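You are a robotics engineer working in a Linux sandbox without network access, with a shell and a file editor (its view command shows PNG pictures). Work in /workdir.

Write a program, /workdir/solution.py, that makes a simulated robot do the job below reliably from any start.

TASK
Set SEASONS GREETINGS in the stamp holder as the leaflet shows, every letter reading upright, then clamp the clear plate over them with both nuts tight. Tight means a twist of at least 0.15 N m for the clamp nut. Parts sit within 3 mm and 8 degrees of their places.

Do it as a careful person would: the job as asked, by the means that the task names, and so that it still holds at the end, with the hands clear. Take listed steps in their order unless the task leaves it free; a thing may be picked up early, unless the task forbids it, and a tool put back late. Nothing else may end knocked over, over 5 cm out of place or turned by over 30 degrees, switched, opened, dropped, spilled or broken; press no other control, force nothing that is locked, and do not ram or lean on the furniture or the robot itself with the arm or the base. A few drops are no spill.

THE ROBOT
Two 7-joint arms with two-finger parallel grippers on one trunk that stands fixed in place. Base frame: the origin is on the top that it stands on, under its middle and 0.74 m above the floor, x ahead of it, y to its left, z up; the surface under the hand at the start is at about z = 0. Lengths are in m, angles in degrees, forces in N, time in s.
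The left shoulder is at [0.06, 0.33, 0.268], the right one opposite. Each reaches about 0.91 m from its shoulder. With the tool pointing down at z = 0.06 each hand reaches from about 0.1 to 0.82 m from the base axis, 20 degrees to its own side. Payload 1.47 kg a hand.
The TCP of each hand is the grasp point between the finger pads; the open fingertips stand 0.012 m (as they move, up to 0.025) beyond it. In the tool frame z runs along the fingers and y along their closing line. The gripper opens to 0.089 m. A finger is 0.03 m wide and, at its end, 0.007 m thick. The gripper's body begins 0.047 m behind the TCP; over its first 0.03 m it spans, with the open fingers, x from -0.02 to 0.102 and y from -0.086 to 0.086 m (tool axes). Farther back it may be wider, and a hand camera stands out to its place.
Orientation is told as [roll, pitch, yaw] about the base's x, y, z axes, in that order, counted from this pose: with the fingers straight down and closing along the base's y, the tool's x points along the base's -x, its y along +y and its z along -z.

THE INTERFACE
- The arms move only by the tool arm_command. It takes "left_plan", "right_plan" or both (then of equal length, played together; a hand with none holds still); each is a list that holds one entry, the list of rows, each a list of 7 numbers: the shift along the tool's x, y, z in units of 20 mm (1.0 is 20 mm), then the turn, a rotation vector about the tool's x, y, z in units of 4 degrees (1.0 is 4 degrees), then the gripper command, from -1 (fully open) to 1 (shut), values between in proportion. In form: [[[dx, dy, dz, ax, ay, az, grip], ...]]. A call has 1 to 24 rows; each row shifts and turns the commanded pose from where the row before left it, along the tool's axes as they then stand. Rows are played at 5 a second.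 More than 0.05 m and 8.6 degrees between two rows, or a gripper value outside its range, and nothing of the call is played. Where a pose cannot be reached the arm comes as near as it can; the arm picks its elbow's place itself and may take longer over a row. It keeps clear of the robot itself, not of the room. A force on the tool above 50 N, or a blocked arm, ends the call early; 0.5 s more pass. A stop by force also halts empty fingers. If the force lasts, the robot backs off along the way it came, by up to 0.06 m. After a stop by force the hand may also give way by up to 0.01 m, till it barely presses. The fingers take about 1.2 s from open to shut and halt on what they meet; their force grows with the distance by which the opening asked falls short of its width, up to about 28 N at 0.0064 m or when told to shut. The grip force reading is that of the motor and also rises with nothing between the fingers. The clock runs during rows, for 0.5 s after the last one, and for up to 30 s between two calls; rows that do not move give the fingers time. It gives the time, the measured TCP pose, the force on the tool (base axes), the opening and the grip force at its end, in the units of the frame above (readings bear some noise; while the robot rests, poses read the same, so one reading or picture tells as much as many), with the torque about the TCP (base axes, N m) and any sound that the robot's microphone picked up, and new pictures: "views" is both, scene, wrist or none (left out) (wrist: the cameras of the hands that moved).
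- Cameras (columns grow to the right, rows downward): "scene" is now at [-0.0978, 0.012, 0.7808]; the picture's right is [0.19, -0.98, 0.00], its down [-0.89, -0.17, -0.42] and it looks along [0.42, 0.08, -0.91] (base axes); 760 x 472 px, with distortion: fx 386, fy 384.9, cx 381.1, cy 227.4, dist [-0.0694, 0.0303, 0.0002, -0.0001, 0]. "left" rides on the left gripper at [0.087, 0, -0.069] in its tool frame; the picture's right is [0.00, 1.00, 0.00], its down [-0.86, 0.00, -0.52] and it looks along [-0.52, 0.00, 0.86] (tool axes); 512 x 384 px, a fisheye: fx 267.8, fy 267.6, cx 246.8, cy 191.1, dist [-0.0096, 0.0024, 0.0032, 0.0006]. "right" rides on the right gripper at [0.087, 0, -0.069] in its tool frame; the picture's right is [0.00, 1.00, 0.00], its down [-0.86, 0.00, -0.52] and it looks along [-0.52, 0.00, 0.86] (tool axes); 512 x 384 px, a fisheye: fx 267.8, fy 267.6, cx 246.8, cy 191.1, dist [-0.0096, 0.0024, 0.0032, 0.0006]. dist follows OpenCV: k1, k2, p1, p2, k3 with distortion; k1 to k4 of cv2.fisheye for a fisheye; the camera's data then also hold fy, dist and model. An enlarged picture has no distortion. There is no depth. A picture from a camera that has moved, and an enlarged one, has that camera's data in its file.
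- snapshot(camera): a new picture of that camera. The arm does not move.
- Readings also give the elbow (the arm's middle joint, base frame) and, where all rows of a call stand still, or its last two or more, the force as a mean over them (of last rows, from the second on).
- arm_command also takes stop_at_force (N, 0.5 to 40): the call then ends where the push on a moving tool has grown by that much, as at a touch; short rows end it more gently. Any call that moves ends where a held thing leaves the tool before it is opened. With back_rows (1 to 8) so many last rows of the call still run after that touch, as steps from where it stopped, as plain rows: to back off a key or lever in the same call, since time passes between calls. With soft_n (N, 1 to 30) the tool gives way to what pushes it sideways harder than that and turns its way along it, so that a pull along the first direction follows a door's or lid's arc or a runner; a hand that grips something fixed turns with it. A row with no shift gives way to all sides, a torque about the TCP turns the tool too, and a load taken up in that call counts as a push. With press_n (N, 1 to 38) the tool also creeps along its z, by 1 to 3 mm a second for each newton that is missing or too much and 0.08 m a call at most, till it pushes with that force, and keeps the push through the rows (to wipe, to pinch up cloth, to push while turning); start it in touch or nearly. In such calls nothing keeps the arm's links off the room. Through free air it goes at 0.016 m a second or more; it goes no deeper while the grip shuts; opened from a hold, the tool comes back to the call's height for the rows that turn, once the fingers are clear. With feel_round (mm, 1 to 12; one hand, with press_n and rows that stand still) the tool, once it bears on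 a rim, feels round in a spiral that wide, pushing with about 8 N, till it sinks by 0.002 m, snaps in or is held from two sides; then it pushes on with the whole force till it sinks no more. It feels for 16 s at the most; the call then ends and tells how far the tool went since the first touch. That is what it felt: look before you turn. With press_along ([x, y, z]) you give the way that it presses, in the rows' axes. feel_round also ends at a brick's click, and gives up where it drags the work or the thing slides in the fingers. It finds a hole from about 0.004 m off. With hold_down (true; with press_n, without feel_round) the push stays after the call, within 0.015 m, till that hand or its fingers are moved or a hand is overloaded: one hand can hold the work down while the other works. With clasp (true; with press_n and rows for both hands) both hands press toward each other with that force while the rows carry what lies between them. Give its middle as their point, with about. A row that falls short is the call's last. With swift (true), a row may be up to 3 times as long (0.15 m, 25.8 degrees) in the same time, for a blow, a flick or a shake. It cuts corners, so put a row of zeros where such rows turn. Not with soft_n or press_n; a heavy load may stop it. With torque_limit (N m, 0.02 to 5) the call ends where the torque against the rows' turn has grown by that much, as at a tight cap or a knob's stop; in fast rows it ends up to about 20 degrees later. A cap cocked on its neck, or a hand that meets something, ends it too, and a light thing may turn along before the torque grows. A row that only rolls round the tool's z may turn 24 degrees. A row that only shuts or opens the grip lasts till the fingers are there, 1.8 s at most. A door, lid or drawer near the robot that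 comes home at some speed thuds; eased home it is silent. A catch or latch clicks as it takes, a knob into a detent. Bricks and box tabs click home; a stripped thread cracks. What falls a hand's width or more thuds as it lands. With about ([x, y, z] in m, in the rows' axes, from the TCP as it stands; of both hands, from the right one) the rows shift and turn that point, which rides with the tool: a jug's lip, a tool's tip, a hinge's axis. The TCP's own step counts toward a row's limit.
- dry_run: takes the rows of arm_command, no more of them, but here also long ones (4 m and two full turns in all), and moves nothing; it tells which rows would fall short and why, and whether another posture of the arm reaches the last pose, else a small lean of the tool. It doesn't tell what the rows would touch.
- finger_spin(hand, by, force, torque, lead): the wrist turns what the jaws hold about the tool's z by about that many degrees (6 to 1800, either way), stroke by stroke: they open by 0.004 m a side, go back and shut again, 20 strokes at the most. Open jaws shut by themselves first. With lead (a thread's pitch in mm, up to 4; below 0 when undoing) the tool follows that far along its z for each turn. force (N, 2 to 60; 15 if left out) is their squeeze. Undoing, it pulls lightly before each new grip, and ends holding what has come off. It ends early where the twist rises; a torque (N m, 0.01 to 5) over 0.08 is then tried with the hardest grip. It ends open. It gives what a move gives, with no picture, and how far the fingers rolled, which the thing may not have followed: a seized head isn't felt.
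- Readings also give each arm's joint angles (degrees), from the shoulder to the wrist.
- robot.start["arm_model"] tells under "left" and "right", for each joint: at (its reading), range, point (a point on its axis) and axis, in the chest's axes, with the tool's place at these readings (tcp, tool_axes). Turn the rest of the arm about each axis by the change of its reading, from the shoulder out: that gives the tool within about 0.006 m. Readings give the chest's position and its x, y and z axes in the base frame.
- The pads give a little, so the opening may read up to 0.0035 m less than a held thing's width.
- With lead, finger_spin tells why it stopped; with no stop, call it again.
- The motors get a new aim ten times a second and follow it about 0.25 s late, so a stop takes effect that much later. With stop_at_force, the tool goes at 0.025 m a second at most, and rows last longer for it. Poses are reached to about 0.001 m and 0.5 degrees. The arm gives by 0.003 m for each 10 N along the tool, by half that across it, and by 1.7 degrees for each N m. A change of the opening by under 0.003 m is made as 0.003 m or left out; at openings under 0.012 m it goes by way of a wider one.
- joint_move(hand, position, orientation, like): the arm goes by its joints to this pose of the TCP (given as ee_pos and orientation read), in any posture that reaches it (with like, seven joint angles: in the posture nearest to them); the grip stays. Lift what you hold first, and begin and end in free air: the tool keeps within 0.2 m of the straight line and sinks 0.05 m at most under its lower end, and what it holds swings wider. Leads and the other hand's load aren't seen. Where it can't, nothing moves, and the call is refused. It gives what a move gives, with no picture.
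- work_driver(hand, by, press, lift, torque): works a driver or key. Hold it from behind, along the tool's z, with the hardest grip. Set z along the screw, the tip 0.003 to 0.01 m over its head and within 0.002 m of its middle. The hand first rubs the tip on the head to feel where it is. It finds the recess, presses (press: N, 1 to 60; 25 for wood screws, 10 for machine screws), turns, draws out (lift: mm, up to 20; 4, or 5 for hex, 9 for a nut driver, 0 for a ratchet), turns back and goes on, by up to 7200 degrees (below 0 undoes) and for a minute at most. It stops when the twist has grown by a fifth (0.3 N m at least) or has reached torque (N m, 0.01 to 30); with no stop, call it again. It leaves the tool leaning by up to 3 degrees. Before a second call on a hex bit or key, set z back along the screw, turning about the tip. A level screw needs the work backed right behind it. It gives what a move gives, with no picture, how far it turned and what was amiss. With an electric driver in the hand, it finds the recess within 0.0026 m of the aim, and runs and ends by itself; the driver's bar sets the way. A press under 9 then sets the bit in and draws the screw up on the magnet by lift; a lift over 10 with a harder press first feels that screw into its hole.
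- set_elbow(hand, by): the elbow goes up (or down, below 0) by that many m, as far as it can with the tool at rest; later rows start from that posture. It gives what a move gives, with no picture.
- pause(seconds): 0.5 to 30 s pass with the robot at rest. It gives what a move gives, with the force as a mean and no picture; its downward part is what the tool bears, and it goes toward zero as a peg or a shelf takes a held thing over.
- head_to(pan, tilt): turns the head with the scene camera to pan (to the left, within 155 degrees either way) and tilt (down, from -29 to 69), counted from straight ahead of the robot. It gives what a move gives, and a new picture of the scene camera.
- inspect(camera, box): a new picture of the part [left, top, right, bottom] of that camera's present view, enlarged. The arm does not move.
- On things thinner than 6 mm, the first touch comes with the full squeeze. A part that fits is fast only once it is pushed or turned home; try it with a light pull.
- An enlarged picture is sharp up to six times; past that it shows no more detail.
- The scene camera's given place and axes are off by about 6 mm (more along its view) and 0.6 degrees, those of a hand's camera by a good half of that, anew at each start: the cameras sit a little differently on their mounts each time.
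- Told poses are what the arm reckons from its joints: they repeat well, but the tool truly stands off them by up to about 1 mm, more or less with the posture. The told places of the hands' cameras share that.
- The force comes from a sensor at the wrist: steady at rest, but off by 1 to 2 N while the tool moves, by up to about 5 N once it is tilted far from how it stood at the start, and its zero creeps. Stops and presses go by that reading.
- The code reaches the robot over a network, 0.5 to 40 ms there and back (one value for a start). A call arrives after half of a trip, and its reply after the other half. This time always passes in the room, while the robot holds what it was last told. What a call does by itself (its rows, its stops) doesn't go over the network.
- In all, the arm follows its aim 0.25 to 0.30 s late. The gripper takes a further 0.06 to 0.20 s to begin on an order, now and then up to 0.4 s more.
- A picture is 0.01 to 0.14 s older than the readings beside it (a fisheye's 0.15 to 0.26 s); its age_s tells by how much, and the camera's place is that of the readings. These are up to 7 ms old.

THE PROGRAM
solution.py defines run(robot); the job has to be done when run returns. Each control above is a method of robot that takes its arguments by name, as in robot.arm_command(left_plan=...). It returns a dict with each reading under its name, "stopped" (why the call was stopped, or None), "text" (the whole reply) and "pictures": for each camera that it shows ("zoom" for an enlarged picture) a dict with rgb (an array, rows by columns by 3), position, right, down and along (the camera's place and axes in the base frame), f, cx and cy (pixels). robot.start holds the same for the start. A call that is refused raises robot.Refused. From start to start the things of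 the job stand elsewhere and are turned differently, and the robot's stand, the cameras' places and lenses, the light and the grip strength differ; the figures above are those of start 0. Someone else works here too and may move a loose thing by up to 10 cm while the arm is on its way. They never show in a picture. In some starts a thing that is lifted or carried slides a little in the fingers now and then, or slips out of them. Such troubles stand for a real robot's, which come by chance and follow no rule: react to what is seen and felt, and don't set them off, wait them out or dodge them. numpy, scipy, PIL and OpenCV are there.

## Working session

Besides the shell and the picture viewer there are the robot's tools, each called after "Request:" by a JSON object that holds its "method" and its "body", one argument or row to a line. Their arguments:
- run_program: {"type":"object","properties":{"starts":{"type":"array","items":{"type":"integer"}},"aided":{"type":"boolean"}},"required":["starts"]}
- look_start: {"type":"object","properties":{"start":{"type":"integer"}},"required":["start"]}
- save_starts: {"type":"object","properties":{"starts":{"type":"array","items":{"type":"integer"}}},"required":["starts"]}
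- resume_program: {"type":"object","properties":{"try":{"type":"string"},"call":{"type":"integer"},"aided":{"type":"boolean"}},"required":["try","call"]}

Start 0 reads:
clock: 0.0
left_ee_pos: [0.414, 0.2066, 0.2655]
left_orientation: [0.0, 0.0, 0.0]
left_ft_force: [0.0, 0.0, 0.0]
left_torque: [0.0, 0.0, 0.0]
left_gripper_width: 0.0888
left_finger_force: 0.1
left_joint angles: [37.6, -20.5, -16.2, 130.3, -6.0, 69.5, -155.4]
left_elbow: [0.0249, 0.3748, 0.56]
right_ee_pos: [0.4136, -0.207, 0.3111]
right_orientation: [-0.1, -0.1, 0.1]
right_ft_force: [0.0, 0.0, 0.0]
right_torque: [0.0, 0.0, 0.0]
right_gripper_width: 0.0888
right_finger_force: 0.0
right_joint angles: [79.8, -33.2, -46.7, 122.5, -23.8, 82.4, -138.5]
right_elbow: [0.075, -0.465, 0.5329]
chest position: [-0.0, 0.0001, 0.2678]
chest axes: [[1.0, 0.0004, 0.0], [-0.0004, 1.0, 0.0], [0.0, 0.0, 1.0]]
head pan, tilt: [11.0, 64.9]
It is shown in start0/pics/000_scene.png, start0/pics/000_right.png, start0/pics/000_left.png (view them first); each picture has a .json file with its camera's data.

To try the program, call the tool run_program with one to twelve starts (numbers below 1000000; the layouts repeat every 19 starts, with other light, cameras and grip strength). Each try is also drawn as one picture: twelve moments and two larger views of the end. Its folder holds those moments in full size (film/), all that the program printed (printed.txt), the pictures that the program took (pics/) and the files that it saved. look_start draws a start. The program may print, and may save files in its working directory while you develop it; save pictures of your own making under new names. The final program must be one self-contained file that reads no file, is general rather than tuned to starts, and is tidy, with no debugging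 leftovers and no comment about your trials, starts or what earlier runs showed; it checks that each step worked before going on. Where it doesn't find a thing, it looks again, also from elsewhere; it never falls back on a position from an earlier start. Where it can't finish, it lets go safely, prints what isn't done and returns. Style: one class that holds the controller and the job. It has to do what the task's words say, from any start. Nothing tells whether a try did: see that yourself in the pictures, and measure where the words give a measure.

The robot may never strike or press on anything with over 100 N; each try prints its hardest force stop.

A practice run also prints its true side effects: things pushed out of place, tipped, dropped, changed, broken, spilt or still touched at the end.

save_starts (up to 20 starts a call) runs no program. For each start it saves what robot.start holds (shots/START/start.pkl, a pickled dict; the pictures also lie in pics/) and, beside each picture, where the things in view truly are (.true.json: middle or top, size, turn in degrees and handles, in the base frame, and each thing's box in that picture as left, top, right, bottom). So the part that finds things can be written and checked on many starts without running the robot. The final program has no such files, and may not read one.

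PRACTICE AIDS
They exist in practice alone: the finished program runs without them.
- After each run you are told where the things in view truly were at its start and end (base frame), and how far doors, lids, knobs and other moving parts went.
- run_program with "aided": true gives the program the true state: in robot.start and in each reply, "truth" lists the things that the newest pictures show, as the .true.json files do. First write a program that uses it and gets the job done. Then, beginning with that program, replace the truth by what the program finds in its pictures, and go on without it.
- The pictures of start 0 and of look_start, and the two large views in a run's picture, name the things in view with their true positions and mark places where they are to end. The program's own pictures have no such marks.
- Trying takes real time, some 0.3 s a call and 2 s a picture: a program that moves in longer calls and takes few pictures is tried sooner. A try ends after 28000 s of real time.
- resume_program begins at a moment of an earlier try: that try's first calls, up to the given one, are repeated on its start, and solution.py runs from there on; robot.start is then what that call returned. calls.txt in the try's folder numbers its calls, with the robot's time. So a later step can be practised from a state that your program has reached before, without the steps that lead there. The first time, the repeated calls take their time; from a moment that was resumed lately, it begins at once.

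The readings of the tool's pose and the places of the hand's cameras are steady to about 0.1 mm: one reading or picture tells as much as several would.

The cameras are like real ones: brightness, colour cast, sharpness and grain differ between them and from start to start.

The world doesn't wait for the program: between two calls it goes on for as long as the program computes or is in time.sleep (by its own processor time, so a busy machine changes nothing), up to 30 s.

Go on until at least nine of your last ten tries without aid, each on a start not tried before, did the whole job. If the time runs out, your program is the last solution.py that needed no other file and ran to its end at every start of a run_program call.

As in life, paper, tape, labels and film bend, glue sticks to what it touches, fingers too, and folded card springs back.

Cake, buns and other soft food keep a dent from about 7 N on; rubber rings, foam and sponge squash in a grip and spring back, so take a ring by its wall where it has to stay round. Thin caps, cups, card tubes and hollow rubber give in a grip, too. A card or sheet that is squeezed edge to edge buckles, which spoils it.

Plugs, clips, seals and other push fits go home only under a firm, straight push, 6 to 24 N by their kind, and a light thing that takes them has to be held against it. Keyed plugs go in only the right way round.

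```bash
cd /workdir; ls -laR . | head -50; cat start0/pics/*.json; nproc; free -g; python3 -c "import cv2, scipy, numpy, sys; print(cv2.__version__, scipy.__version__, numpy.__version__, sys.version)"
```

```text
.:
total 16
drwxr-xr-x  4 agent agent 4096 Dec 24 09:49 .
drwxr-xr-x 22 root  root  4096 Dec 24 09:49 ..
drwxr-xr-x  2 agent agent 4096 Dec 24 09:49 pics
drwxr-xr-x  3 agent agent 4096 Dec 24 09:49 start0

./pics:
total 8
drwxr-xr-x 2 agent agent 4096 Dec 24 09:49 .
drwxr-xr-x 4 agent agent 4096 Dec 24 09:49 ..

./start0:
total 12
drwxr-xr-x 3 agent agent 4096 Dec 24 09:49 .
drwxr-xr-x 4 agent agent 4096 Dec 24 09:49 ..
drwxr-xr-x 2 agent agent 4096 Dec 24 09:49 pics

./start0/pics:
total 1060
drwxr-xr-x 2 agent agent   4096 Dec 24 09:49 .
drwxr-xr-x 3 agent agent   4096 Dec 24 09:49 ..
-rw-r--r-- 1 agent agent    272 Jan  1  1970 000_left.json
-rw-r--r-- 1 agent agent 250514 Jan  1  1970 000_left.png
-rw-r--r-- 1 agent agent    273 Jan  1  1970 000_right.json
-rw-r--r-- 1 agent agent 272645 Jan  1  1970 000_right.png
-rw-r--r-- 1 agent agent    277 Jan  1  1970 000_scene.json
-rw-r--r-- 1 agent agent 532487 Jan  1  1970 000_scene.png
{"position": [0.3269, 0.2069, 0.335], "right": [-0.0009, 1.0, -0.0009], "down": [0.8552, 0.0012, 0.5183], "along": [0.5183, -0.0004, -0.8552], "f": 267.8, "cx": 246.8, "cy": 191.1, "fy": 267.6, "dist": [-0.0096, 0.0024, 0.0032, 0.0006], "model": "fisheye", "age_s": 0.217}{"position": [0.3273, -0.2065, 0.3805], "right": [-0.0011, 1.0, -0.002], "down": [0.8547, 0.0021, 0.5192], "along": [0.5192, -0.0011, -0.8547], "f": 267.8, "cx": 246.8, "cy": 191.1, "fy": 267.6, "dist": [-0.0096, 0.0024, 0.0032, 0.0006], "model": "fisheye", "age_s": 0.213}{"position": [-0.0978, 0.012, 0.7808], "right": [0.1905, -0.9817, 0.0], "down": [-0.8889, -0.1725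, -0.4244], "along": [0.4166, 0.0808, -0.9055], "f": 386.0, "cx": 381.1, "cy": 227.4, "fy": 384.9, "dist": [-0.0694, 0.0303, 0.0002, -0.0001, 0], "model": "radial", "age_s": 0.038}2
               total        used        free      shared  buff/cache   available
Mem:               3           0           3           0           0           3
Swap:              0           0           0
4.12.0 1.16.1 2.3.5 3.13.15 (main, Aug  5 2026, 12:25:43) [GCC 15.3.0]
```

View /workdir/start0/pics/000_scene.png

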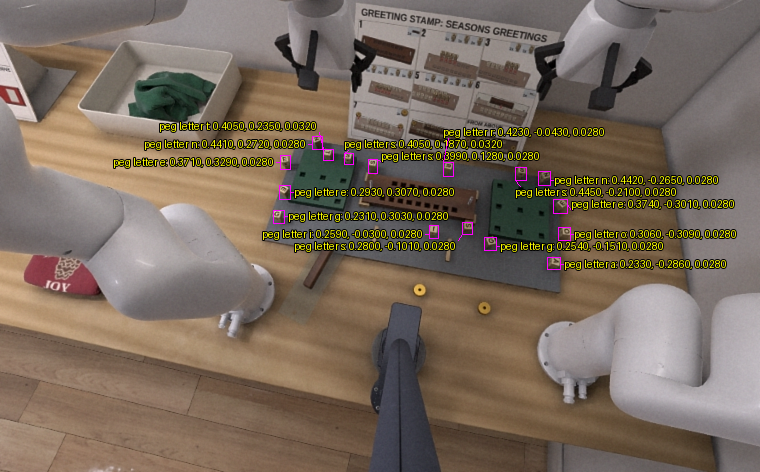

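View /workdir/start0/pics/000_right.png

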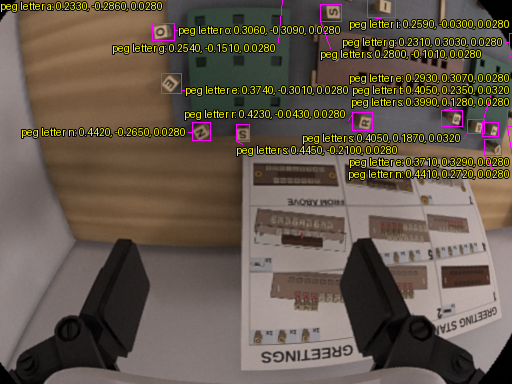

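View /workdir/start0/pics/000_left.png

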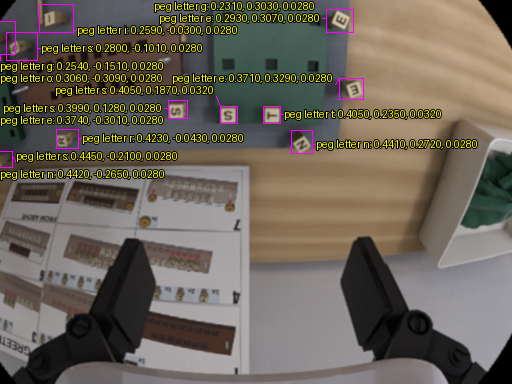

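Request:
{"method": "save_starts", "body": {
  "starts": [0,1,2,3,4,5,6,7,8,9,10,11,12,13,14,15,16,17,18]
}}

```text
shots/0: start.pkl, pics/000_scene.true.json, pics/000_right.true.json, pics/000_left.true.json
shots/1: start.pkl, pics/000_scene.true.json, pics/000_right.true.json, pics/000_left.true.json
shots/2: start.pkl, pics/000_scene.true.json, pics/000_right.true.json, pics/000_left.true.json
shots/3: start.pkl, pics/000_scene.true.json, pics/000_right.true.json, pics/000_left.true.json
shots/4: start.pkl, pics/000_scene.true.json, pics/000_right.true.json, pics/000_left.true.json
shots/5: start.pkl, pics/000_scene.true.json, pics/000_right.true.json, pics/000_left.true.json
shots/6: start.pkl, pics/000_scene.true.json, pics/000_right.true.json, pics/000_left.true.json
shots/7: start.pkl, pics/000_scene.true.json, pics/000_right.true.json, pics/000_left.true.json
shots/8: start.pkl, pics/000_scene.true.json, pics/000_right.true.json, pics/000_left.true.json
shots/9: start.pkl, pics/000_scene.true.json, pics/000_right.true.json, pics/000_left.true.json
shots/10: start.pkl, pics/000_scene.true.json, pics/000_right.true.json, pics/000_left.true.json
shots/11: start.pkl, pics/000_scene.true.json, pics/000_right.true.json, pics/000_left.true.json
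shots/12: start.pkl, pics/000_scene.true.json, pics/000_right.true.json, pics/000_left.true.json
shots/13: start.pkl, pics/000_scene.true.json, pics/000_right.true.json, pics/000_left.true.json
shots/14: start.pkl, pics/000_scene.true.json, pics/000_right.true.json, pics/000_left.true.json
shots/15: start.pkl, pics/000_scene.true.json, pics/000_right.true.json, pics/000_left.true.json
shots/16: start.pkl, pics/000_scene.true.json, pics/000_right.true.json, pics/000_left.true.json
shots/17: start.pkl, pics/000_scene.true.json, pics/000_right.true.json, pics/000_left.true.json
shots/18: start.pkl, pics/000_scene.true.json, pics/000_right.true.json, pics/000_left.true.json
```

```bash
cd /workdir; ls -R shots/0; cat shots/0/pics/000_scene.true.json; echo; python3 -c "
import pickle
d=pickle.load(open('shots/0/start.pkl','rb'))
for k,v in d.items():
    if k=='pictures':
        for c,p in v.items(): print(c,{a:(b if a!='rgb' else b.shape) for a,b in p.items()})
    else: print(k,':',v)
"
```

```text
shots/0:
pics
start.pkl

shots/0/pics:
000_left.json
000_left.png
000_left.true.json
000_right.json
000_right.png
000_right.true.json
000_scene.json
000_scene.png
000_scene.true.json
{"time_s": 0.0, "things": [{"name": "peg letter s", "centre": [0.399, 0.128, 0.028], "size": [0.016, 0.016, 0.035], "yaw": -3.0, "tilt": 0, "foot_top_z": [0.01, 0.045], "box": [368, 159, 377, 173]}, {"name": "peg letter e", "centre": [0.293, 0.307, 0.028], "size": [0.016, 0.016, 0.035], "yaw": 160.0, "tilt": 0, "foot_top_z": [0.01, 0.045], "box": [279, 185, 290, 199]}, {"name": "peg letter a", "centre": [0.233, -0.286, 0.028], "size": [0.016, 0.016, 0.035], "yaw": 174.0, "tilt": 0, "foot_top_z": [0.01, 0.045], "box": [547, 257, 560, 269]}, {"name": "peg letter s", "centre": [0.405, 0.187, 0.032],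 "size": [0.016, 0.016, 0.035], "yaw": -90.0, "tilt": 0, "foot_top_z": [0.014, 0.049], "box": [344, 153, 353, 164]}, {"name": "peg letter o", "centre": [0.306, -0.309, 0.028], "size": [0.016, 0.016, 0.035], "yaw": 4.0, "tilt": 0, "foot_top_z": [0.01, 0.045], "box": [558, 227, 570, 240]}, {"name": "peg letter n", "centre": [0.442, -0.265, 0.028], "size": [0.016, 0.016, 0.035], "yaw": 29.0, "tilt": 0, "foot_top_z": [0.01, 0.045], "box": [538, 171, 550, 185]}, {"name": "peg letter s", "centre": [0.445, -0.21, 0.028], "size": [0.016, 0.016, 0.035], "yaw": -90.0, "tilt": 0, "foot_top_z": [0.01, 0.045], "box": [515, 167, 526, 180]}, {"name": "peg letter g", "centre": [0.231, 0.303, 0.028], "size": [0.016, 0.016, 0.035], "yaw": -90.0, "tilt": 0, "foot_top_z": [0.01, 0.045], "box": [273, 210, 284, 223]}, {"name": "peg letter r", "centre": [0.423, -0.043, 0.028], "size": [0.016, 0.016, 0.035], "yaw": 175.0, "tilt": 0, "foot_top_z": [0.01, 0.045], "box": [443, 162, 453, 176]}, {"name": "peg letter e", "centre": [0.374, -0.301, 0.028], "size": [0.016, 0.016, 0.035], "yaw": -45.0, "tilt": 0, "foot_top_z": [0.01, 0.045], "box": [553, 199, 567, 213]}, {"name": "peg letter e", "centre": [0.371, 0.329, 0.028], "size": [0.016, 0.016, 0.035], "yaw": -65.0, "tilt": 0, "foot_top_z": [0.01, 0.045], "box": [280, 155, 290, 169]}, {"name": "peg letter t", "centre": [0.405, 0.235, 0.032], "size": [0.016, 0.016, 0.035], "yaw": -180.0, "tilt": 0, "foot_top_z": [0.014, 0.049], "box": [323, 149, 333, 160]}, {"name": "peg letter i", "centre": [0.259, -0.03, 0.028], "size": [0.016, 0.016, 0.035], "yaw": -91.0, "tilt": 0, "foot_top_z": [0.01, 0.045], "box": [429, 225, 438, 238]}, {"name": "peg letter n", "centre": [0.441, 0.272, 0.028], "size": [0.016, 0.016, 0.035], "yaw": 37.0, "tilt": 0, "foot_top_z":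 [0.01, 0.045], "box": [312, 136, 322, 149]}, {"name": "peg letter g", "centre": [0.254, -0.151, 0.028], "size": [0.016, 0.016, 0.035], "yaw": -65.0, "tilt": 0, "foot_top_z": [0.01, 0.045], "box": [484, 237, 496, 250]}, {"name": "peg letter s", "centre": [0.28, -0.101, 0.028], "size": [0.016, 0.016, 0.035], "yaw": -173.0, "tilt": 0, "foot_top_z": [0.01, 0.045], "box": [462, 222, 472, 234]}]}
stopped : None
text : clock: 0.0
left_ee_pos: [0.414, 0.2066, 0.2655]
left_orientation: [0.0, 0.0, 0.0]
left_ft_force: [0.0, 0.0, 0.0]
left_torque: [0.0, 0.0, 0.0]
left_gripper_width: 0.0888
left_finger_force: 0.1
left_joint angles: [37.6, -20.5, -16.2, 130.3, -6.0, 69.5, -155.4]
left_elbow: [0.0249, 0.3748, 0.56]
right_ee_pos: [0.4136, -0.207, 0.3111]
right_orientation: [-0.1, -0.1, 0.1]
right_ft_force: [0.0, 0.0, 0.0]
right_torque: [0.0, 0.0, 0.0]
right_gripper_width: 0.0888
right_finger_force: 0.0
right_joint angles: [79.8, -33.2, -46.7, 122.5, -23.8, 82.4, -138.5]
right_elbow: [0.075, -0.465, 0.5329]
chest position: [-0.0, 0.0001, 0.2678]
chest axes: [[1.0, 0.0004, 0.0], [-0.0004, 1.0, 0.0], [0.0, 0.0, 1.0]]
head pan, tilt: [11.0, 64.9]
clock : 0.0
left_ee_pos : [0.414, 0.2066, 0.2655]
left_orientation : [0.0, 0.0, 0.0]
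left_ft_force : [0.0, 0.0, 0.0]
left_torque : [0.0, 0.0, 0.0]
left_gripper_width : 0.0888
left_finger_force : 0.1
left_joint angles : [37.6, -20.5, -16.2, 130.3, -6.0, 69.5, -155.4]
left_elbow : [0.0249, 0.3748, 0.56]
right_ee_pos : [0.4136, -0.207, 0.3111]
right_orientation : [-0.1, -0.1, 0.1]
right_ft_force : [0.0, 0.0, 0.0]
right_torque : [0.0, 0.0, 0.0]
right_gripper_width : 0.0888
right_finger_force : 0.0
right_joint angles : [79.8, -33.2, -46.7, 122.5, -23.8, 82.4, -138.5]
right_elbow : [0.075, -0.465, 0.5329]
chest position : [-0.0, 0.0001, 0.2678]
chest axes : [[1.0, 0.0004, 0.0], [-0.0004, 1.0, 0.0], [0.0, 0.0, 1.0]]
head pan, tilt : [11.0, 64.9]
scene {'position': array([-0.0978,  0.012 ,  0.7808]), 'right': array([ 0.1905, -0.9817,  0.    ]), 'down': array([-0.8889, -0.1725, -0.4244]), 'along': array([ 0.4166,  0.0808, -0.9055]), 'f': 386.0, 'cx': 381.1, 'cy': 227.4, 'fy': 384.9, 'dist': array([-0.0694,  0.0303,  0.0002, -0.0001,  0.    ]), 'model': 'radial', 'age_s': 0.038, 'rgb': (472, 760, 3)}
right {'position': array([ 0.3273, -0.2065,  0.3805]), 'right': array([-0.0011,  1.    , -0.002 ]), 'down': array([0.8547, 0.0021, 0.5192]), 'along': array([ 0.5192, -0.0011, -0.8547]), 'f': 267.8, 'cx': 246.8, 'cy': 191.1, 'fy': 267.6, 'dist': array([-0.0096,  0.0024,  0.0032,  0.0006]), 'model': 'fisheye', 'age_s': 0.213, 'rgb': (384, 512, 3)}
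left {'position': array([0.3269, 0.2069, 0.335 ]), 'right': array([-9.e-04,  1.e+00, -9.e-04]), 'down': array([0.8552, 0.0012, 0.5183]), 'along': array([ 5.183e-01, -4.000e-04, -8.552e-01]), 'f': 267.8, 'cx': 246.8, 'cy': 191.1, 'fy': 267.6, 'dist': array([-0.0096,  0.0024,  0.0032,  0.0006]), 'model': 'fisheye', 'age_s': 0.217, 'rgb': (384, 512, 3)}
arm_model : {'left': {'at': [37.64, -20.45, -16.18, 130.31, -5.97, 69.49, -155.45], 'range': [[-175.0, 175.0], [-116.0, 118.0], [-175.0, 175.0], [-3.0, 181.0], [-175.0, 175.0], [-95.0, 178.0], [-175.0, 175.0]], 'point': [[0.06, 0.33, 0.0], [0.06, 0.33, 0.0], [-0.0211, 0.3925, 0.2746], [0.0253, 0.3753, 0.2922], [0.345, 0.2382, 0.2444], [0.345, 0.2382, 0.2444], [0.4142, 0.2066, 0.1474]], 'axis': [[0.0, 0.0, -1.0], [0.6108, 0.7918, 0.0], [0.2767, -0.2134, -0.937], [0.3798, 0.9199, -0.0974], [-0.8521, 0.3889, 0.3502], [0.4152, 0.9097, 0.0], [-0.0002, 0.0001, 1.0]], 'slides': [False, False, False, False, False, False, False], 'tcp': [0.4142, 0.2066, -0.0023], 'tool_axes': [[-1.0, -0.0004, -0.0002], [-0.0004, 1.0, -0.0001], [0.0002, -0.0001, -1.0]]}, 'right': {'at': [79.84, -33.23, -46.74, 122.46, -23.83, 82.39, -138.49], 'range': [[-175.0, 175.0], [-116.0, 118.0], [-175.0, 175.0], [-3.0, 181.0], [-175.0, 175.0], [-95.0, 178.0], [-175.0, 175.0]], 'point': [[0.06, -0.33, 0.0], [0.06, -0.33, 0.0], [0.0317, -0.488, 0.2451], [0.0746, -0.4652, 0.2648], [0.3565, -0.2572, 0.2899], [0.3565, -0.2572, 0.2899], [0.4135, -0.2069, 0.1929]], 'axis': [[0.0, 0.0, 1.0], [-0.9843, 0.1763, 0.0], [-0.0966, -0.5394, 0.8365], [-0.5671, 0.7205, 0.3991], [0.7421, 0.6572, -0.1321], [-0.6632, 0.7485, -0.0015], [0.0013, -0.0009, -1.0]], 'slides': [False, False, False, False, False, False, False], 'tcp': [0.4137, -0.207, 0.0431], 'tool_axes': [[-1.0, -0.0005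, -0.0013], [-0.0005, 1.0, -0.0009], [0.0013, -0.0009, -1.0]]}}
```

View /workdir/shots/0/pics/000_scene.png

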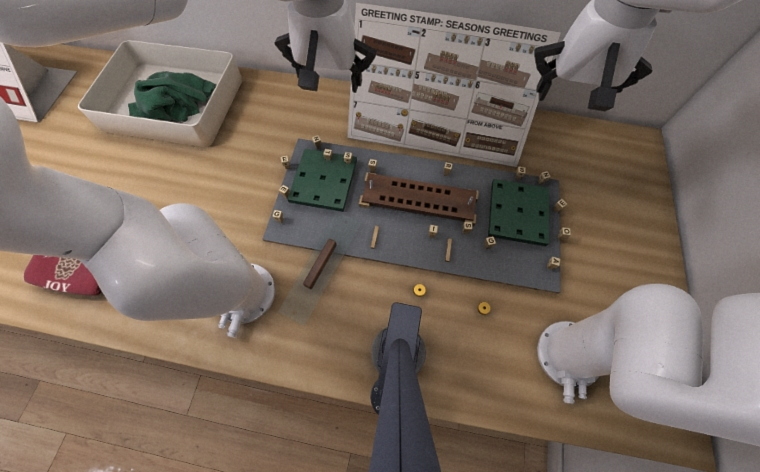

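```bash
cd /workdir; mkdir -p scratch; python3 -c "
from PIL import Image
ims=[Image.open(f'shots/{i}/pics/000_scene.png') for i in range(1,19)]
for k in range(3):
    W=Image.new('RGB',(760*2,472*3))
    for j in range(6):
        W.paste(ims[k*6+j],((j%2)*760,(j//2)*472))
    W.save(f'scratch/m{k}.png')
"
cat > solution.py <<'E'
def run(robot):
    print(robot.start.keys())
    for box in ([340,0,570,170],[345,25,425,100],[415,25,495,100],[470,35,550,110],[345,60,425,135],[410,65,490,140],[460,70,540,145],[345,95,425,150],[400,100,480,160],[455,105,535,170],[350,155,490,240],[260,220,400,335],[400,270,500,325],[265,130,385,225]):
        r=robot.inspect(camera='scene',box=box)
        print(r['text'])
        print({k:(v if k!='rgb' else v.shape) for k,v in r['pictures']['zoom'].items()})
    print(r.get('truth'))
E
```

```text
(no output)
```

Request:
{"method": "run_program", "body": {
  "starts": [0],
  "aided": true
}}

```text
start 0: the program ran to its end; ended at 0 s after 14 calls; force stops 0; side effects: none; picture: runs/002_start0/film.png
truly, at the start (base frame, m): peg letter s middle [0.399, 0.128, 0.028], turned -3.0 degrees; peg letter e middle [0.293, 0.307, 0.028], turned 160.0 degrees; peg letter a middle [0.233, -0.286, 0.028], turned 174.0 degrees; peg letter s middle [0.405, 0.187, 0.032], turned -90.0 degrees; peg letter o middle [0.306, -0.309, 0.028], turned 4.0 degrees; peg letter n middle [0.442, -0.265, 0.028], turned 29.0 degrees; peg letter s middle [0.445, -0.21, 0.028], turned -90.0 degrees; peg letter g middle [0.231, 0.303, 0.028], turned -90.0 degrees; peg letter r middle [0.423, -0.043, 0.028], turned 175.0 degrees; peg letter e middle [0.374, -0.301, 0.028], turned -45.0 degrees; peg letter e middle [0.371,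 0.329, 0.028], turned -65.0 degrees; peg letter t middle [0.405, 0.235, 0.032], turned -180.0 degrees; peg letter i middle [0.259, -0.03, 0.028], turned -91.0 degrees; peg letter n middle [0.441, 0.272, 0.028], turned 37.0 degrees; peg letter g middle [0.254, -0.151, 0.028], turned -65.0 degrees; peg letter s middle [0.28, -0.101, 0.028], turned -173.0 degrees
truly, at the end (base frame, m): peg letter s middle [0.399, 0.128, 0.028], turned -3.0 degrees; peg letter e middle [0.293, 0.307, 0.028], turned 160.0 degrees; peg letter a middle [0.233, -0.286, 0.028], turned 174.0 degrees; peg letter s middle [0.405, 0.187, 0.032], turned -90.0 degrees; peg letter o middle [0.306, -0.309, 0.028], turned 4.0 degrees; peg letter n middle [0.442, -0.265, 0.028], turned 29.0 degrees; peg letter s middle [0.445, -0.21, 0.028], turned -90.0 degrees; peg letter g middle [0.231, 0.303, 0.028], turned -90.0 degrees; peg letter r middle [0.423, -0.043, 0.028], turned 175.0 degrees; peg letter e middle [0.374, -0.301, 0.028], turned -45.0 degrees; peg letter e middle [0.371, 0.329, 0.028], turned -65.0 degrees; peg letter t middle [0.405, 0.235, 0.032], turned -180.0 degrees; peg letter i middle [0.259, -0.03, 0.028], turned -91.0 degrees; peg letter n middle [0.441, 0.272, 0.028], turned 37.0 degrees; peg letter g middle [0.254, -0.151, 0.028], turned -65.0 degrees; peg letter s middle [0.28, -0.101, 0.028], turned -173.0 degrees
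01, -0.9818,  0.    ]), 'down': array([-0.889 , -0.1721, -0.4244]), 'along': array([ 0.4167,  0.0807, -0.9055]), 'f': 1894.8, 'cx': 658.3, 'cy': 484.4, 'age_s': 0.029, 'rgb': (473, 760, 3)}
[{'name': 'peg letter s', 'centre': [0.399, 0.128, 0.028], 'size': [0.016, 0.016, 0.035], 'yaw': -3.0, 'tilt': 0, 'foot_top_z': [0.01, 0.045]}, {'name': 'peg letter e', 'centre': [0.293, 0.307, 0.028], 'size': [0.016, 0.016, 0.035], 'yaw': 160.0, 'tilt': 0, 'foot_top_z': [0.01, 0.045]}, {'name': 'peg letter a', 'centre': [0.233, -0.286, 0.028], 'size': [0.016, 0.016, 0.035], 'yaw': 174.0, 'tilt': 0, 'foot_top_z': [0.01, 0.045]}, {'name': 'peg letter s', 'centre': [0.405, 0.187, 0.032], 'size': [0.016, 0.016, 0.035], 'yaw': -90.0, 'tilt': 0, 'foot_top_z': [0.014, 0.049]}, {'name': 'peg letter o', 'centre': [0.306, -0.309, 0.028], 'size': [0.016, 0.016, 0.035], 'yaw': 4.0, 'tilt': 0, 'foot_top_z': [0.01, 0.045]}, {'name': 'peg letter n', 'centre': [0.442, -0.265, 0.028], 'size': [0.016, 0.016, 0.035], 'yaw': 29.0, 'tilt': 0, 'foot_top_z': [0.01, 0.045]}, {'name': 'peg letter s', 'centre': [0.445, -0.21, 0.028], 'size': [0.016, 0.016, 0.035], 'yaw': -90.0, 'tilt': 0, 'foot_top_z': [0.01, 0.045]}, {'name': 'peg letter g', 'centre': [0.231, 0.303, 0.028], 'size': [0.016, 0.016, 0.035], 'yaw': -90.0, 'tilt': 0, 'foot_top_z': [0.01, 0.045]}, {'name': 'peg letter r', 'centre': [0.423, -0.043, 0.028], 'size': [0.016, 0.016, 0.035], 'yaw': 175.0, 'tilt': 0, 'foot_top_z': [0.01, 0.045]}, {'name': 'peg letter e', 'centre': [0.374, -0.301, 0.028], 'size': [0.016, 0.016, 0.035], 'yaw': -45.0, 'tilt': 0, 'foot_top_z': [0.01, 0.045]}, {'name': 'peg letter e', 'centre': [0.371, 0.329, 0.028], 'size': [0.016, 0.016, 0.035], 'yaw': -65.0, 'tilt': 0, 'foot_top_z': [0.01, 0.045]}, {'name': 'peg letter t',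 'centre': [0.405, 0.235, 0.032], 'size': [0.016, 0.016, 0.035], 'yaw': -180.0, 'tilt': 0, 'foot_top_z': [0.014, 0.049]}, {'name': 'peg letter i', 'centre': [0.259, -0.03, 0.028], 'size': [0.016, 0.016, 0.035], 'yaw': -91.0, 'tilt': 0, 'foot_top_z': [0.01, 0.045]}, {'name': 'peg letter n', 'centre': [0.441, 0.272, 0.028], 'size': [0.016, 0.016, 0.035], 'yaw': 37.0, 'tilt': 0, 'foot_top_z': [0.01, 0.045]}, {'name': 'peg letter g', 'centre': [0.254, -0.151, 0.028], 'size': [0.016, 0.016, 0.035], 'yaw': -65.0, 'tilt': 0, 'foot_top_z': [0.01, 0.045]}, {'name': 'peg letter s', 'centre': [0.28, -0.101, 0.028], 'size': [0.016, 0.016, 0.035], 'yaw': -173.0, 'tilt': 0, 'foot_top_z': [0.01, 0.045]}]
```

View /workdir/scratch/m0.png

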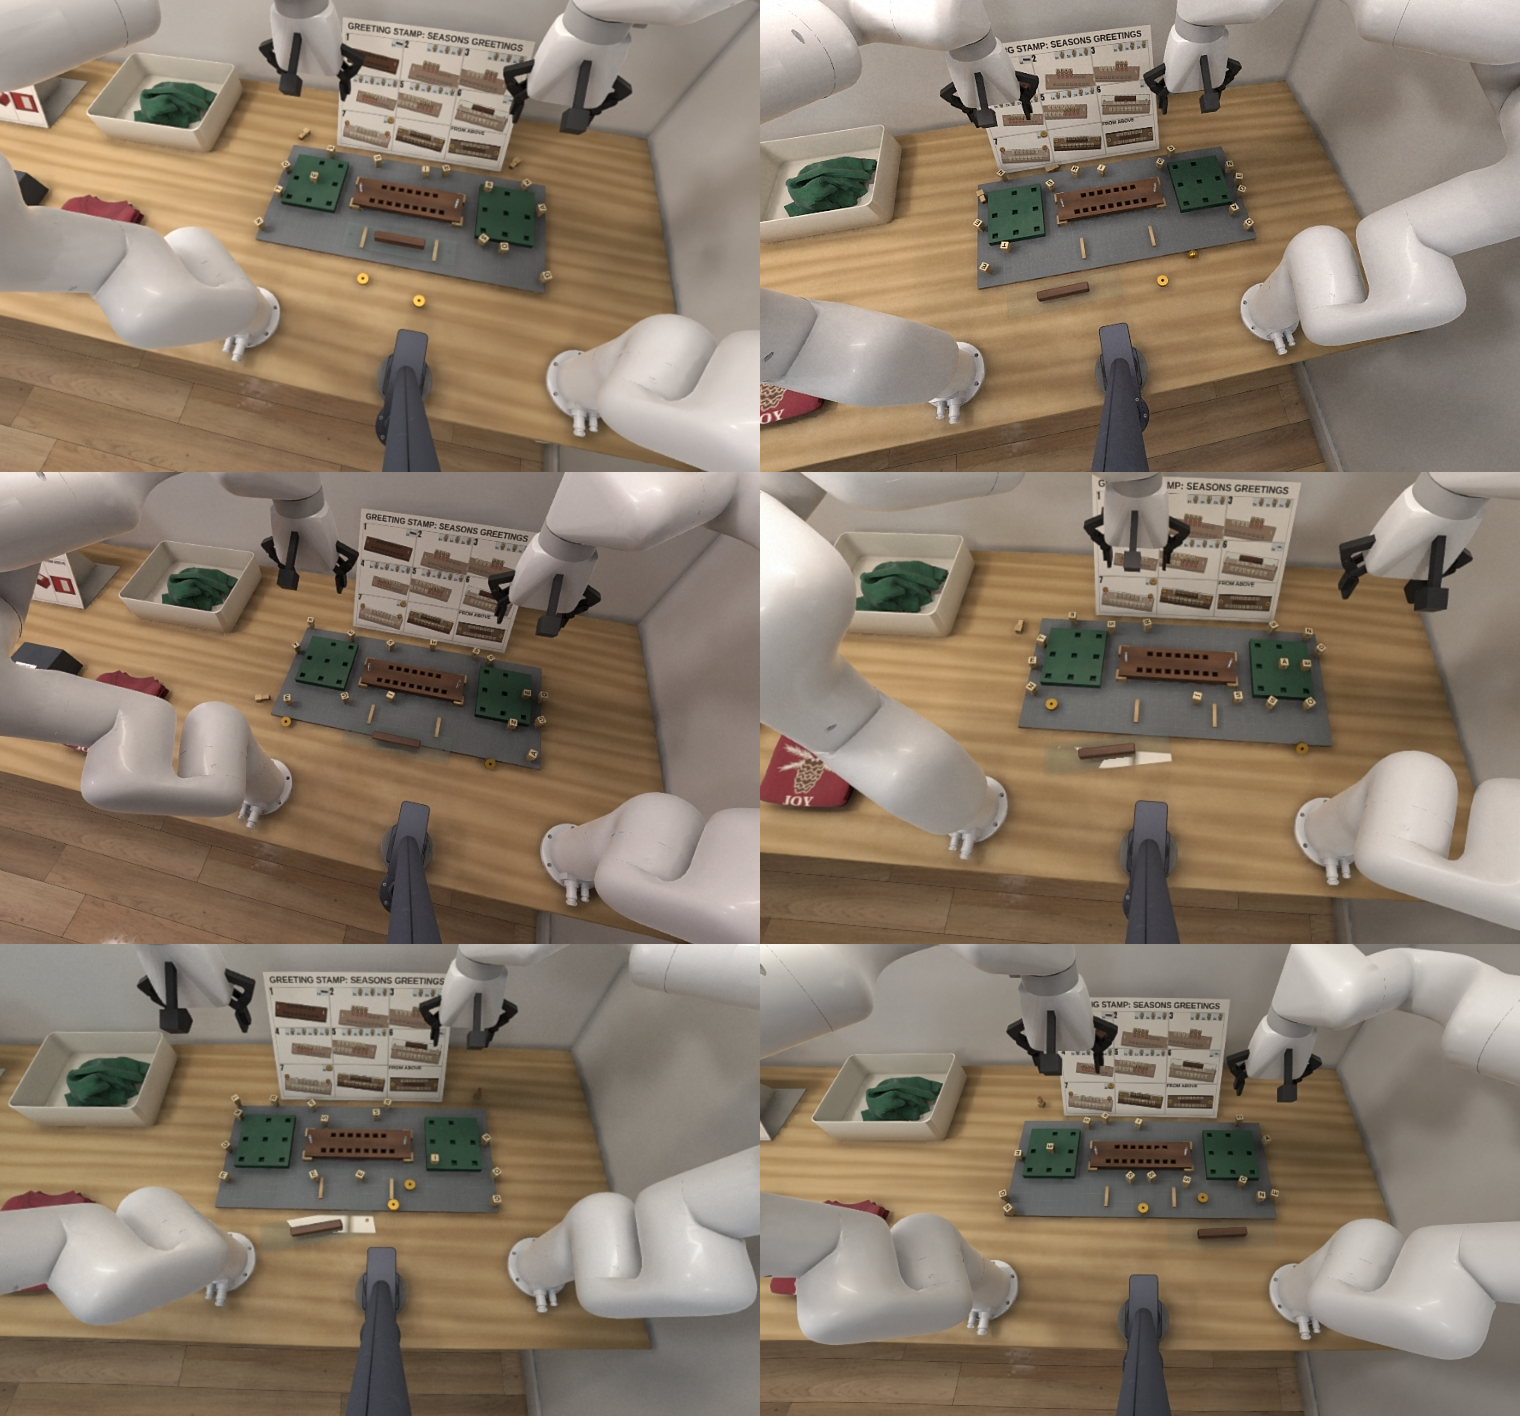

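```bash
cd /workdir; ls -R runs/002_start0 | head -60; cat runs/002_start0/calls.txt; head -c 2500 runs/002_start0/printed.txt; python3 -c "
import json,glob
for i in range(19):
    seen={}
    for c in ('scene','left','right'):
        for t in json.load(open(f'shots/{i}/pics/000_{c}.true.json'))['things']:
            seen[(t['name'],tuple(t['centre']))]=t
    print(i,len(seen), set(t['name'] for t in seen.values() if 'peg' not in t['name']))
    for t in seen.values():
        if t['tilt']!=0 or abs(t['centre'][2]-0.028)>0.0015: print('    ',{k:v for k,v in t.items() if k!='box'})
"
```

```text
runs/002_start0:
calls.txt
film
film.png
pics
printed.txt
solution.py

runs/002_start0/film:
00_0s.png
01_0s.png
02_0s.png
03_0s.png
04_0s.png
05_0s.png
06_0s.png
07_0s.png
08_0s.png
09_0s.png
10_0s.png
11_0s.png

runs/002_start0/pics:
000_left.json
000_left.png
000_right.json
000_right.png
000_scene.json
000_scene.png
001_zoom.json
001_zoom.png
002_zoom.json
002_zoom.png
003_zoom.json
003_zoom.png
004_zoom.json
004_zoom.png
005_zoom.json
005_zoom.png
006_zoom.json
006_zoom.png
007_zoom.json
007_zoom.png
008_zoom.json
008_zoom.png
009_zoom.json
009_zoom.png
010_zoom.json
010_zoom.png
011_zoom.json
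011_zoom.png
012_zoom.json
012_zoom.png
013_zoom.json
013_zoom.png
014_zoom.json
014_zoom.png
1 0.0 s inspect
2 0.1 s inspect
3 0.1 s inspect
4 0.1 s inspect
5 0.1 s inspect
6 0.1 s inspect
7 0.1 s inspect
8 0.2 s inspect
9 0.2 s inspect
10 0.2 s inspect
11 0.2 s inspect
12 0.2 s inspect
13 0.3 s inspect
14 0.3 s inspect
dict_keys(['stopped', 'text', 'clock', 'left_ee_pos', 'left_orientation', 'left_ft_force', 'left_torque', 'left_gripper_width', 'left_finger_force', 'left_joint angles', 'left_elbow', 'right_ee_pos', 'right_orientation', 'right_ft_force', 'right_torque', 'right_gripper_width', 'right_finger_force', 'right_joint angles', 'right_elbow', 'chest position', 'chest axes', 'head pan, tilt', 'truth', 'pictures', 'arm_model'])
2.66 times; it has an f, cx and cy of its own
{'position': array([-0.0978,  0.012 ,  0.7808]), 'right': array([ 0.1902, -0.9817,  0.    ]), 'down': array([-0.8889, -0.1722, -0.4244]), 'along': array([ 0.4167,  0.0807, -0.9055]), 'f': 1025.3, 'cx': 176.5, 'cy': 625.7, 'age_s': 0.045, 'rgb': (473, 760, 3)}
6.06 times; it has an f, cx and cy of its own
{'position': array([-0.0978,  0.012 ,  0.7808]), 'right': array([ 0.1901, -0.9818,  0.    ]), 'down': array([-0.8889, -0.1722, -0.4244]), 'along': array([ 0.4167,  0.0807, -0.9055]), 'f': 2338.5, 'cx': 355.5, 'cy': 1252.5, 'age_s': 0.031, 'rgb': (473, 760, 3)}
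6.00 times; it has an f, cx and cy of its own
{'position': array([-0.0978,  0.012 ,  0.7808]), 'right': array([ 0.1901, -0.9818,  0.    ]), 'down': array([-0.8889, -0.1722, -0.4244]), 'along': array([ 0.4167,  0.0807, -0.9055]), 'f': 2315.4, 'cx': -72.2, 'cy': 1245.3, 'age_s': 0.041, 'rgb': (473, 760, 3)}
5.97 times; it has an f, cx and cy of its own
{'position': array([-0.0978,  0.012 ,  0.7808]), 'right': array([ 0.1901, -0.9818,  0.    ]), 'down': array([-0.889 , -0.1721, -0.4244]), 'along': array([ 0.4167,  0.0807, -0.9055]), 'f': 2302.8, 'cx': -405.2, 'cy': 1181.7, 'age_s': 0.028, 'rgb': (473, 760, 3)}
6.13 times; it has an f, cx and cy of its own
{'position': array([-0.0978,  0.012 ,  0.7808]), 'right': array([ 0.1901, -0.9818,  0.    ]), 'down': array([-0.889 , -0.1721, -0.4244]), 'along': array([ 0.4167,  0.0807, -0.9055]), 'f': 2367.4, 'cx': 355.5, 'cy': 1043.4, 'age_s': 0.048, 'rgb': (473, 760, 3)}
6.09 times; it has an f, cx and cy of its own
{'position': array([-0.0978,  0.012 ,  0.7808]), 'right': array([ 0.1901, -0.9818,  0.    ]), 'down': array([-0.889 , -0.1721, -0.4244]), 'along': array([ 0.4167,  0.0807, -0.9055]), 'f': 2349.0, 'cx': -45.3, 'cy': 1007.8, 'age_s': 0.035, 'rgb': (473, 760, 3)}
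6.05 times; it has an f, cx and cy of its own
{'position': array([-0.0978,  0.012 ,  0.7808]), 'right': array([ 0.1901, -0.9818,  0.    ]), 'down': array([-0.889 , -0.1721, -0.4244]), 'along': array([ 0.4167,  0.0807, -0.9055]), 'f': 230 16 set()
     {'name': 'peg letter s', 'centre': [0.405, 0.187, 0.032], 'size': [0.016, 0.016, 0.035], 'yaw': -90.0, 'tilt': 0, 'foot_top_z': [0.014, 0.049]}
     {'name': 'peg letter t', 'centre': [0.405, 0.235, 0.032], 'size': [0.016, 0.016, 0.035], 'yaw': -180.0, 'tilt': 0, 'foot_top_z': [0.014, 0.049]}
1 16 set()
     {'name': 'peg letter e', 'centre': [0.4, 0.285, 0.032], 'size': [0.016, 0.016, 0.035], 'yaw': 0.0, 'tilt': 0, 'foot_top_z': [0.014, 0.049]}
     {'name': 'peg letter e', 'centre': [0.563, -0.183, 0.008], 'size': [0.016, 0.016, 0.035], 'yaw': -39.0, 'tilt': 90, 'foot_top_z': [0.0, 0.016]}
     {'name': 'peg letter e', 'centre': [0.549, 0.364, 0.008], 'size': [0.016, 0.016, 0.035], 'yaw': -30.0, 'tilt': 90, 'foot_top_z': [0.0, 0.016]}
     {'name': 'peg letter s', 'centre': [0.455, -0.117, 0.032], 'size': [0.016, 0.016, 0.035], 'yaw': -90.0, 'tilt': 0, 'foot_top_z': [0.014, 0.049]}
2 16 set()
     {'name': 'peg letter s', 'centre': [0.523, 0.088, 0.008], 'size': [0.016, 0.016, 0.035], 'yaw': -67.0, 'tilt': 90, 'foot_top_z': [0.0, 0.016]}
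     {'name': 'peg letter g', 'centre': [0.463, 0.265, 0.018], 'size': [0.016, 0.016, 0.035], 'yaw': 107.0, 'tilt': 90, 'foot_top_z': [0.01, 0.026]}
3 16 set()
     {'name': 'peg letter e', 'centre': [0.4, -0.213, 0.032], 'size': [0.016, 0.016, 0.035], 'yaw': 0.0, 'tilt': 0, 'foot_top_z': [0.014, 0.049]}
     {'name': 'peg letter e', 'centre': [0.268, 0.415, 0.008], 'size': [0.016, 0.016, 0.035], 'yaw': 108.0, 'tilt': 90, 'foot_top_z': [0.0, 0.016]}
4 16 set()
     {'name': 'peg letter a', 'centre': [0.4, -0.265, 0.032], 'size': [0.016, 0.016, 0.035], 'yaw': -90.0, 'tilt': 0, 'foot_top_z': [0.014, 0.049]}
     {'name': 'peg letter g', 'centre': [0.484, 0.328, 0.008], 'size': [0.016, 0.016, 0.035], 'yaw': -95.0, 'tilt': 90, 'foot_top_z': [0.0, 0.016]}
     {'name': 'peg letter e', 'centre': [0.4, -0.313, 0.032], 'size': [0.016, 0.016, 0.035], 'yaw': 0.0, 'tilt': 0, 'foot_top_z': [0.014, 0.049]}
5 16 set()
     {'name': 'peg letter a', 'centre': [0.503, -0.243, 0.018], 'size': [0.016, 0.016, 0.035], 'yaw': -144.0, 'tilt': 180, 'foot_top_z': [0.0, 0.035]}
     {'name': 'peg letter i', 'centre': [0.295, -0.117, 0.032], 'size': [0.016, 0.016, 0.035], 'yaw': -90.0, 'tilt': 0, 'foot_top_z': [0.014, 0.049]}
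6 16 set()
     {'name': 'peg letter e', 'centre': [0.4, 0.235, 0.032], 'size': [0.016, 0.016, 0.035], 'yaw': 0.0, 'tilt': 0, 'foot_top_z': [0.014, 0.049]}
     {'name': 'peg letter t', 'centre': [0.57, 0.292, 0.018], 'size': [0.016, 0.016, 0.035], 'yaw': -19.0, 'tilt': 180, 'foot_top_z': [0.0, 0.035]}
7 16 set()
     {'name': 'peg letter r', 'centre': [0.35, 0.187, 0.032], 'size': [0.016, 0.016, 0.035], 'yaw': -90.0, 'tilt': 0, 'foot_top_z': [0.014, 0.049]}
     {'name': 'peg letter t', 'centre': [0.405, 0.235, 0.032], 'size': [0.016, 0.016, 0.035], 'yaw': -180.0, 'tilt': 0, 'foot_top_z': [0.014, 0.049]}
     {'name': 'peg letter s', 'centre': [0.475, -0.022, 0.019], 'size': [0.016, 0.016, 0.035], 'yaw': 90.0, 'tilt': 51, 'foot_top_z': [0.002, 0.036]}
8 16 set()
     {'name': 'peg letter i', 'centre': [0.527, 0.136, 0.016], 'size': [0.016, 0.016, 0.035], 'yaw': 4.0, 'tilt': 60, 'foot_top_z': [-0.001, 0.032]}
     {'name': 'peg letter n', 'centre': [0.377, 0.433, 0.008], 'size': [0.016, 0.016, 0.035], 'yaw': -159.0, 'tilt': 90, 'foot_top_z': [0.0, 0.016]}
9 16 set()
     {'name': 'peg letter a', 'centre': [0.473, -0.295, 0.008], 'size': [0.016, 0.016, 0.035], 'yaw': -100.0, 'tilt': 90, 'foot_top_z': [0.0, 0.016]}
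     {'name': 'peg letter o', 'centre': [0.547, -0.206, 0.008], 'size': [0.016, 0.016, 0.035], 'yaw': -136.0, 'tilt': 90, 'foot_top_z': [0.0, 0.016]}
     {'name': 'peg letter g', 'centre': [0.304, -0.312, 0.008], 'size': [0.016, 0.016, 0.035], 'yaw': 53.0, 'tilt': 90, 'foot_top_z': [0.0, 0.016]}
10 16 set()
     {'name': 'peg letter t', 'centre': [0.455, 0.335, 0.032], 'size': [0.016, 0.016, 0.035], 'yaw': -180.0, 'tilt': 0, 'foot_top_z': [0.014, 0.049]}
     {'name': 'peg letter g', 'centre': [0.345, -0.115, 0.032], 'size': [0.016, 0.016, 0.035], 'yaw': -90.0, 'tilt': 0, 'foot_top_z': [0.014, 0.049]}
11 16 set()
     {'name': 'peg letter a', 'centre': [0.35, -0.215, 0.032], 'size': [0.016, 0.016, 0.035], 'yaw': -90.0, 'tilt': 0, 'foot_top_z': [0.014, 0.049]}
     {'name': 'peg letter e', 'centre': [0.35, -0.263, 0.032], 'size': [0.016, 0.016, 0.035], 'yaw': 0.0, 'tilt': 0, 'foot_top_z': [0.014, 0.049]}
12 16 set()
     {'name': 'peg letter e', 'centre': [0.4, -0.213, 0.032], 'size': [0.016, 0.016, 0.035], 'yaw': 0.0, 'tilt': 0, 'foot_top_z': [0.014, 0.049]}
     {'name': 'peg letter g', 'centre': [0.545, -0.194, 0.008], 'size': [0.016, 0.016, 0.035], 'yaw': 55.0, 'tilt': 90, 'foot_top_z': [0.0, 0.016]}
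13 16 set()
     {'name': 'peg letter n', 'centre': [0.519, -0.198, 0.018], 'size': [0.016, 0.016, 0.035], 'yaw': 8.0, 'tilt': 0, 'foot_top_z': [0.0, 0.035]}
     {'name': 'peg letter n', 'centre': [0.518, 0.347, 0.018], 'size': [0.016, 0.016, 0.035], 'yaw': -25.0, 'tilt': 0, 'foot_top_z': [0.0, 0.035]}
14 16 set()
     {'name': 'peg letter n', 'centre': [0.355, -0.265, 0.032], 'size': [0.016, 0.016, 0.035], 'yaw': -90.0, 'tilt': 0, 'foot_top_z': [0.014, 0.049]}
     {'name': 'peg letter g', 'centre': [0.463, 0.271, 0.008], 'size': [0.016, 0.016, 0.035], 'yaw': -78.0, 'tilt': 90, 'foot_top_z': [0.0, 0.016]}
     {'name': 'peg letter e', 'centre': [0.448, 0.204, 0.008], 'size': [0.016, 0.016, 0.035], 'yaw': -71.0, 'tilt': 90, 'foot_top_z': [0.0, 0.016]}
     {'name': 'peg letter i', 'centre': [0.245, -0.217, 0.032], 'size': [0.016, 0.016, 0.035], 'yaw': -90.0, 'tilt': 0, 'foot_top_z': [0.014, 0.049]}
15 16 set()
     {'name': 'peg letter g', 'centre': [0.271, 0.437, 0.018], 'size': [0.016, 0.016, 0.035], 'yaw': -93.0, 'tilt': 180, 'foot_top_z': [0.0, 0.035]}
     {'name': 'peg letter s', 'centre': [0.525, 0.004, 0.02], 'size': [0.016, 0.016, 0.035], 'yaw': -46.0, 'tilt': 54, 'foot_top_z': [0.0, 0.039]}
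16 16 set()
     {'name': 'peg letter n', 'centre': [0.455, -0.165, 0.032], 'size': [0.016, 0.016, 0.035], 'yaw': -90.0, 'tilt': 0, 'foot_top_z': [0.014, 0.049]}
17 16 set()
     {'name': 'peg letter s', 'centre': [0.602, 0.241, 0.008], 'size': [0.016, 0.016, 0.035], 'yaw': -170.0, 'tilt': 90, 'foot_top_z': [0.0, 0.016]}
18 16 set()
     {'name': 'peg letter a', 'centre': [0.4, -0.165, 0.032], 'size': [0.016, 0.016, 0.035], 'yaw': -90.0, 'tilt': 0, 'foot_top_z': [0.014, 0.049]}
     {'name': 'peg letter o', 'centre': [0.345, -0.213, 0.032], 'size': [0.016, 0.016, 0.035], 'yaw': -90.0, 'tilt': 0, 'foot_top_z': [0.014, 0.049]}
     {'name': 'peg letter i', 'centre': [0.526, -0.136, 0.016], 'size': [0.016, 0.016, 0.035], 'yaw': 89.0, 'tilt': 45, 'foot_top_z': [-0.002, 0.034]}
     {'name': 'peg letter n', 'centre': [0.345, 0.333, 0.032], 'size': [0.016, 0.016, 0.035], 'yaw': -90.0, 'tilt': 0, 'foot_top_z': [0.014, 0.049]}
     {'name': 'peg letter g', 'centre': [0.528, -0.167, 0.008], 'size': [0.016, 0.016, 0.035], 'yaw': -52.0, 'tilt': 90, 'foot_top_z': [0.0, 0.016]}
```

View /workdir/runs/002_start0/pics/001_zoom.png

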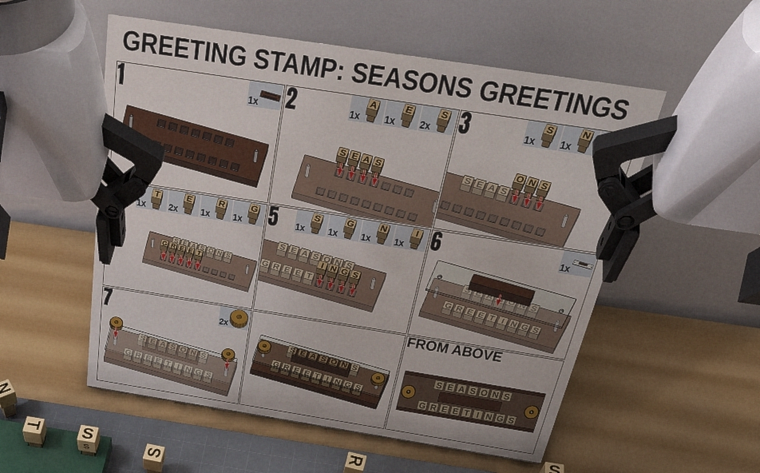

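```bash
cd /workdir; python3 -c "
from PIL import Image
ims=[Image.open(f'runs/002_start0/pics/{i:03d}_zoom.png') for i in (11,12,13,14)]
W=Image.new('RGB',(760*2,473*2))
for j in range(4):
    W.paste(ims[j],((j%2)*760,(j//2)*473))
W.save(f'scratch/a.png')
"
```

```text
(no output)
```

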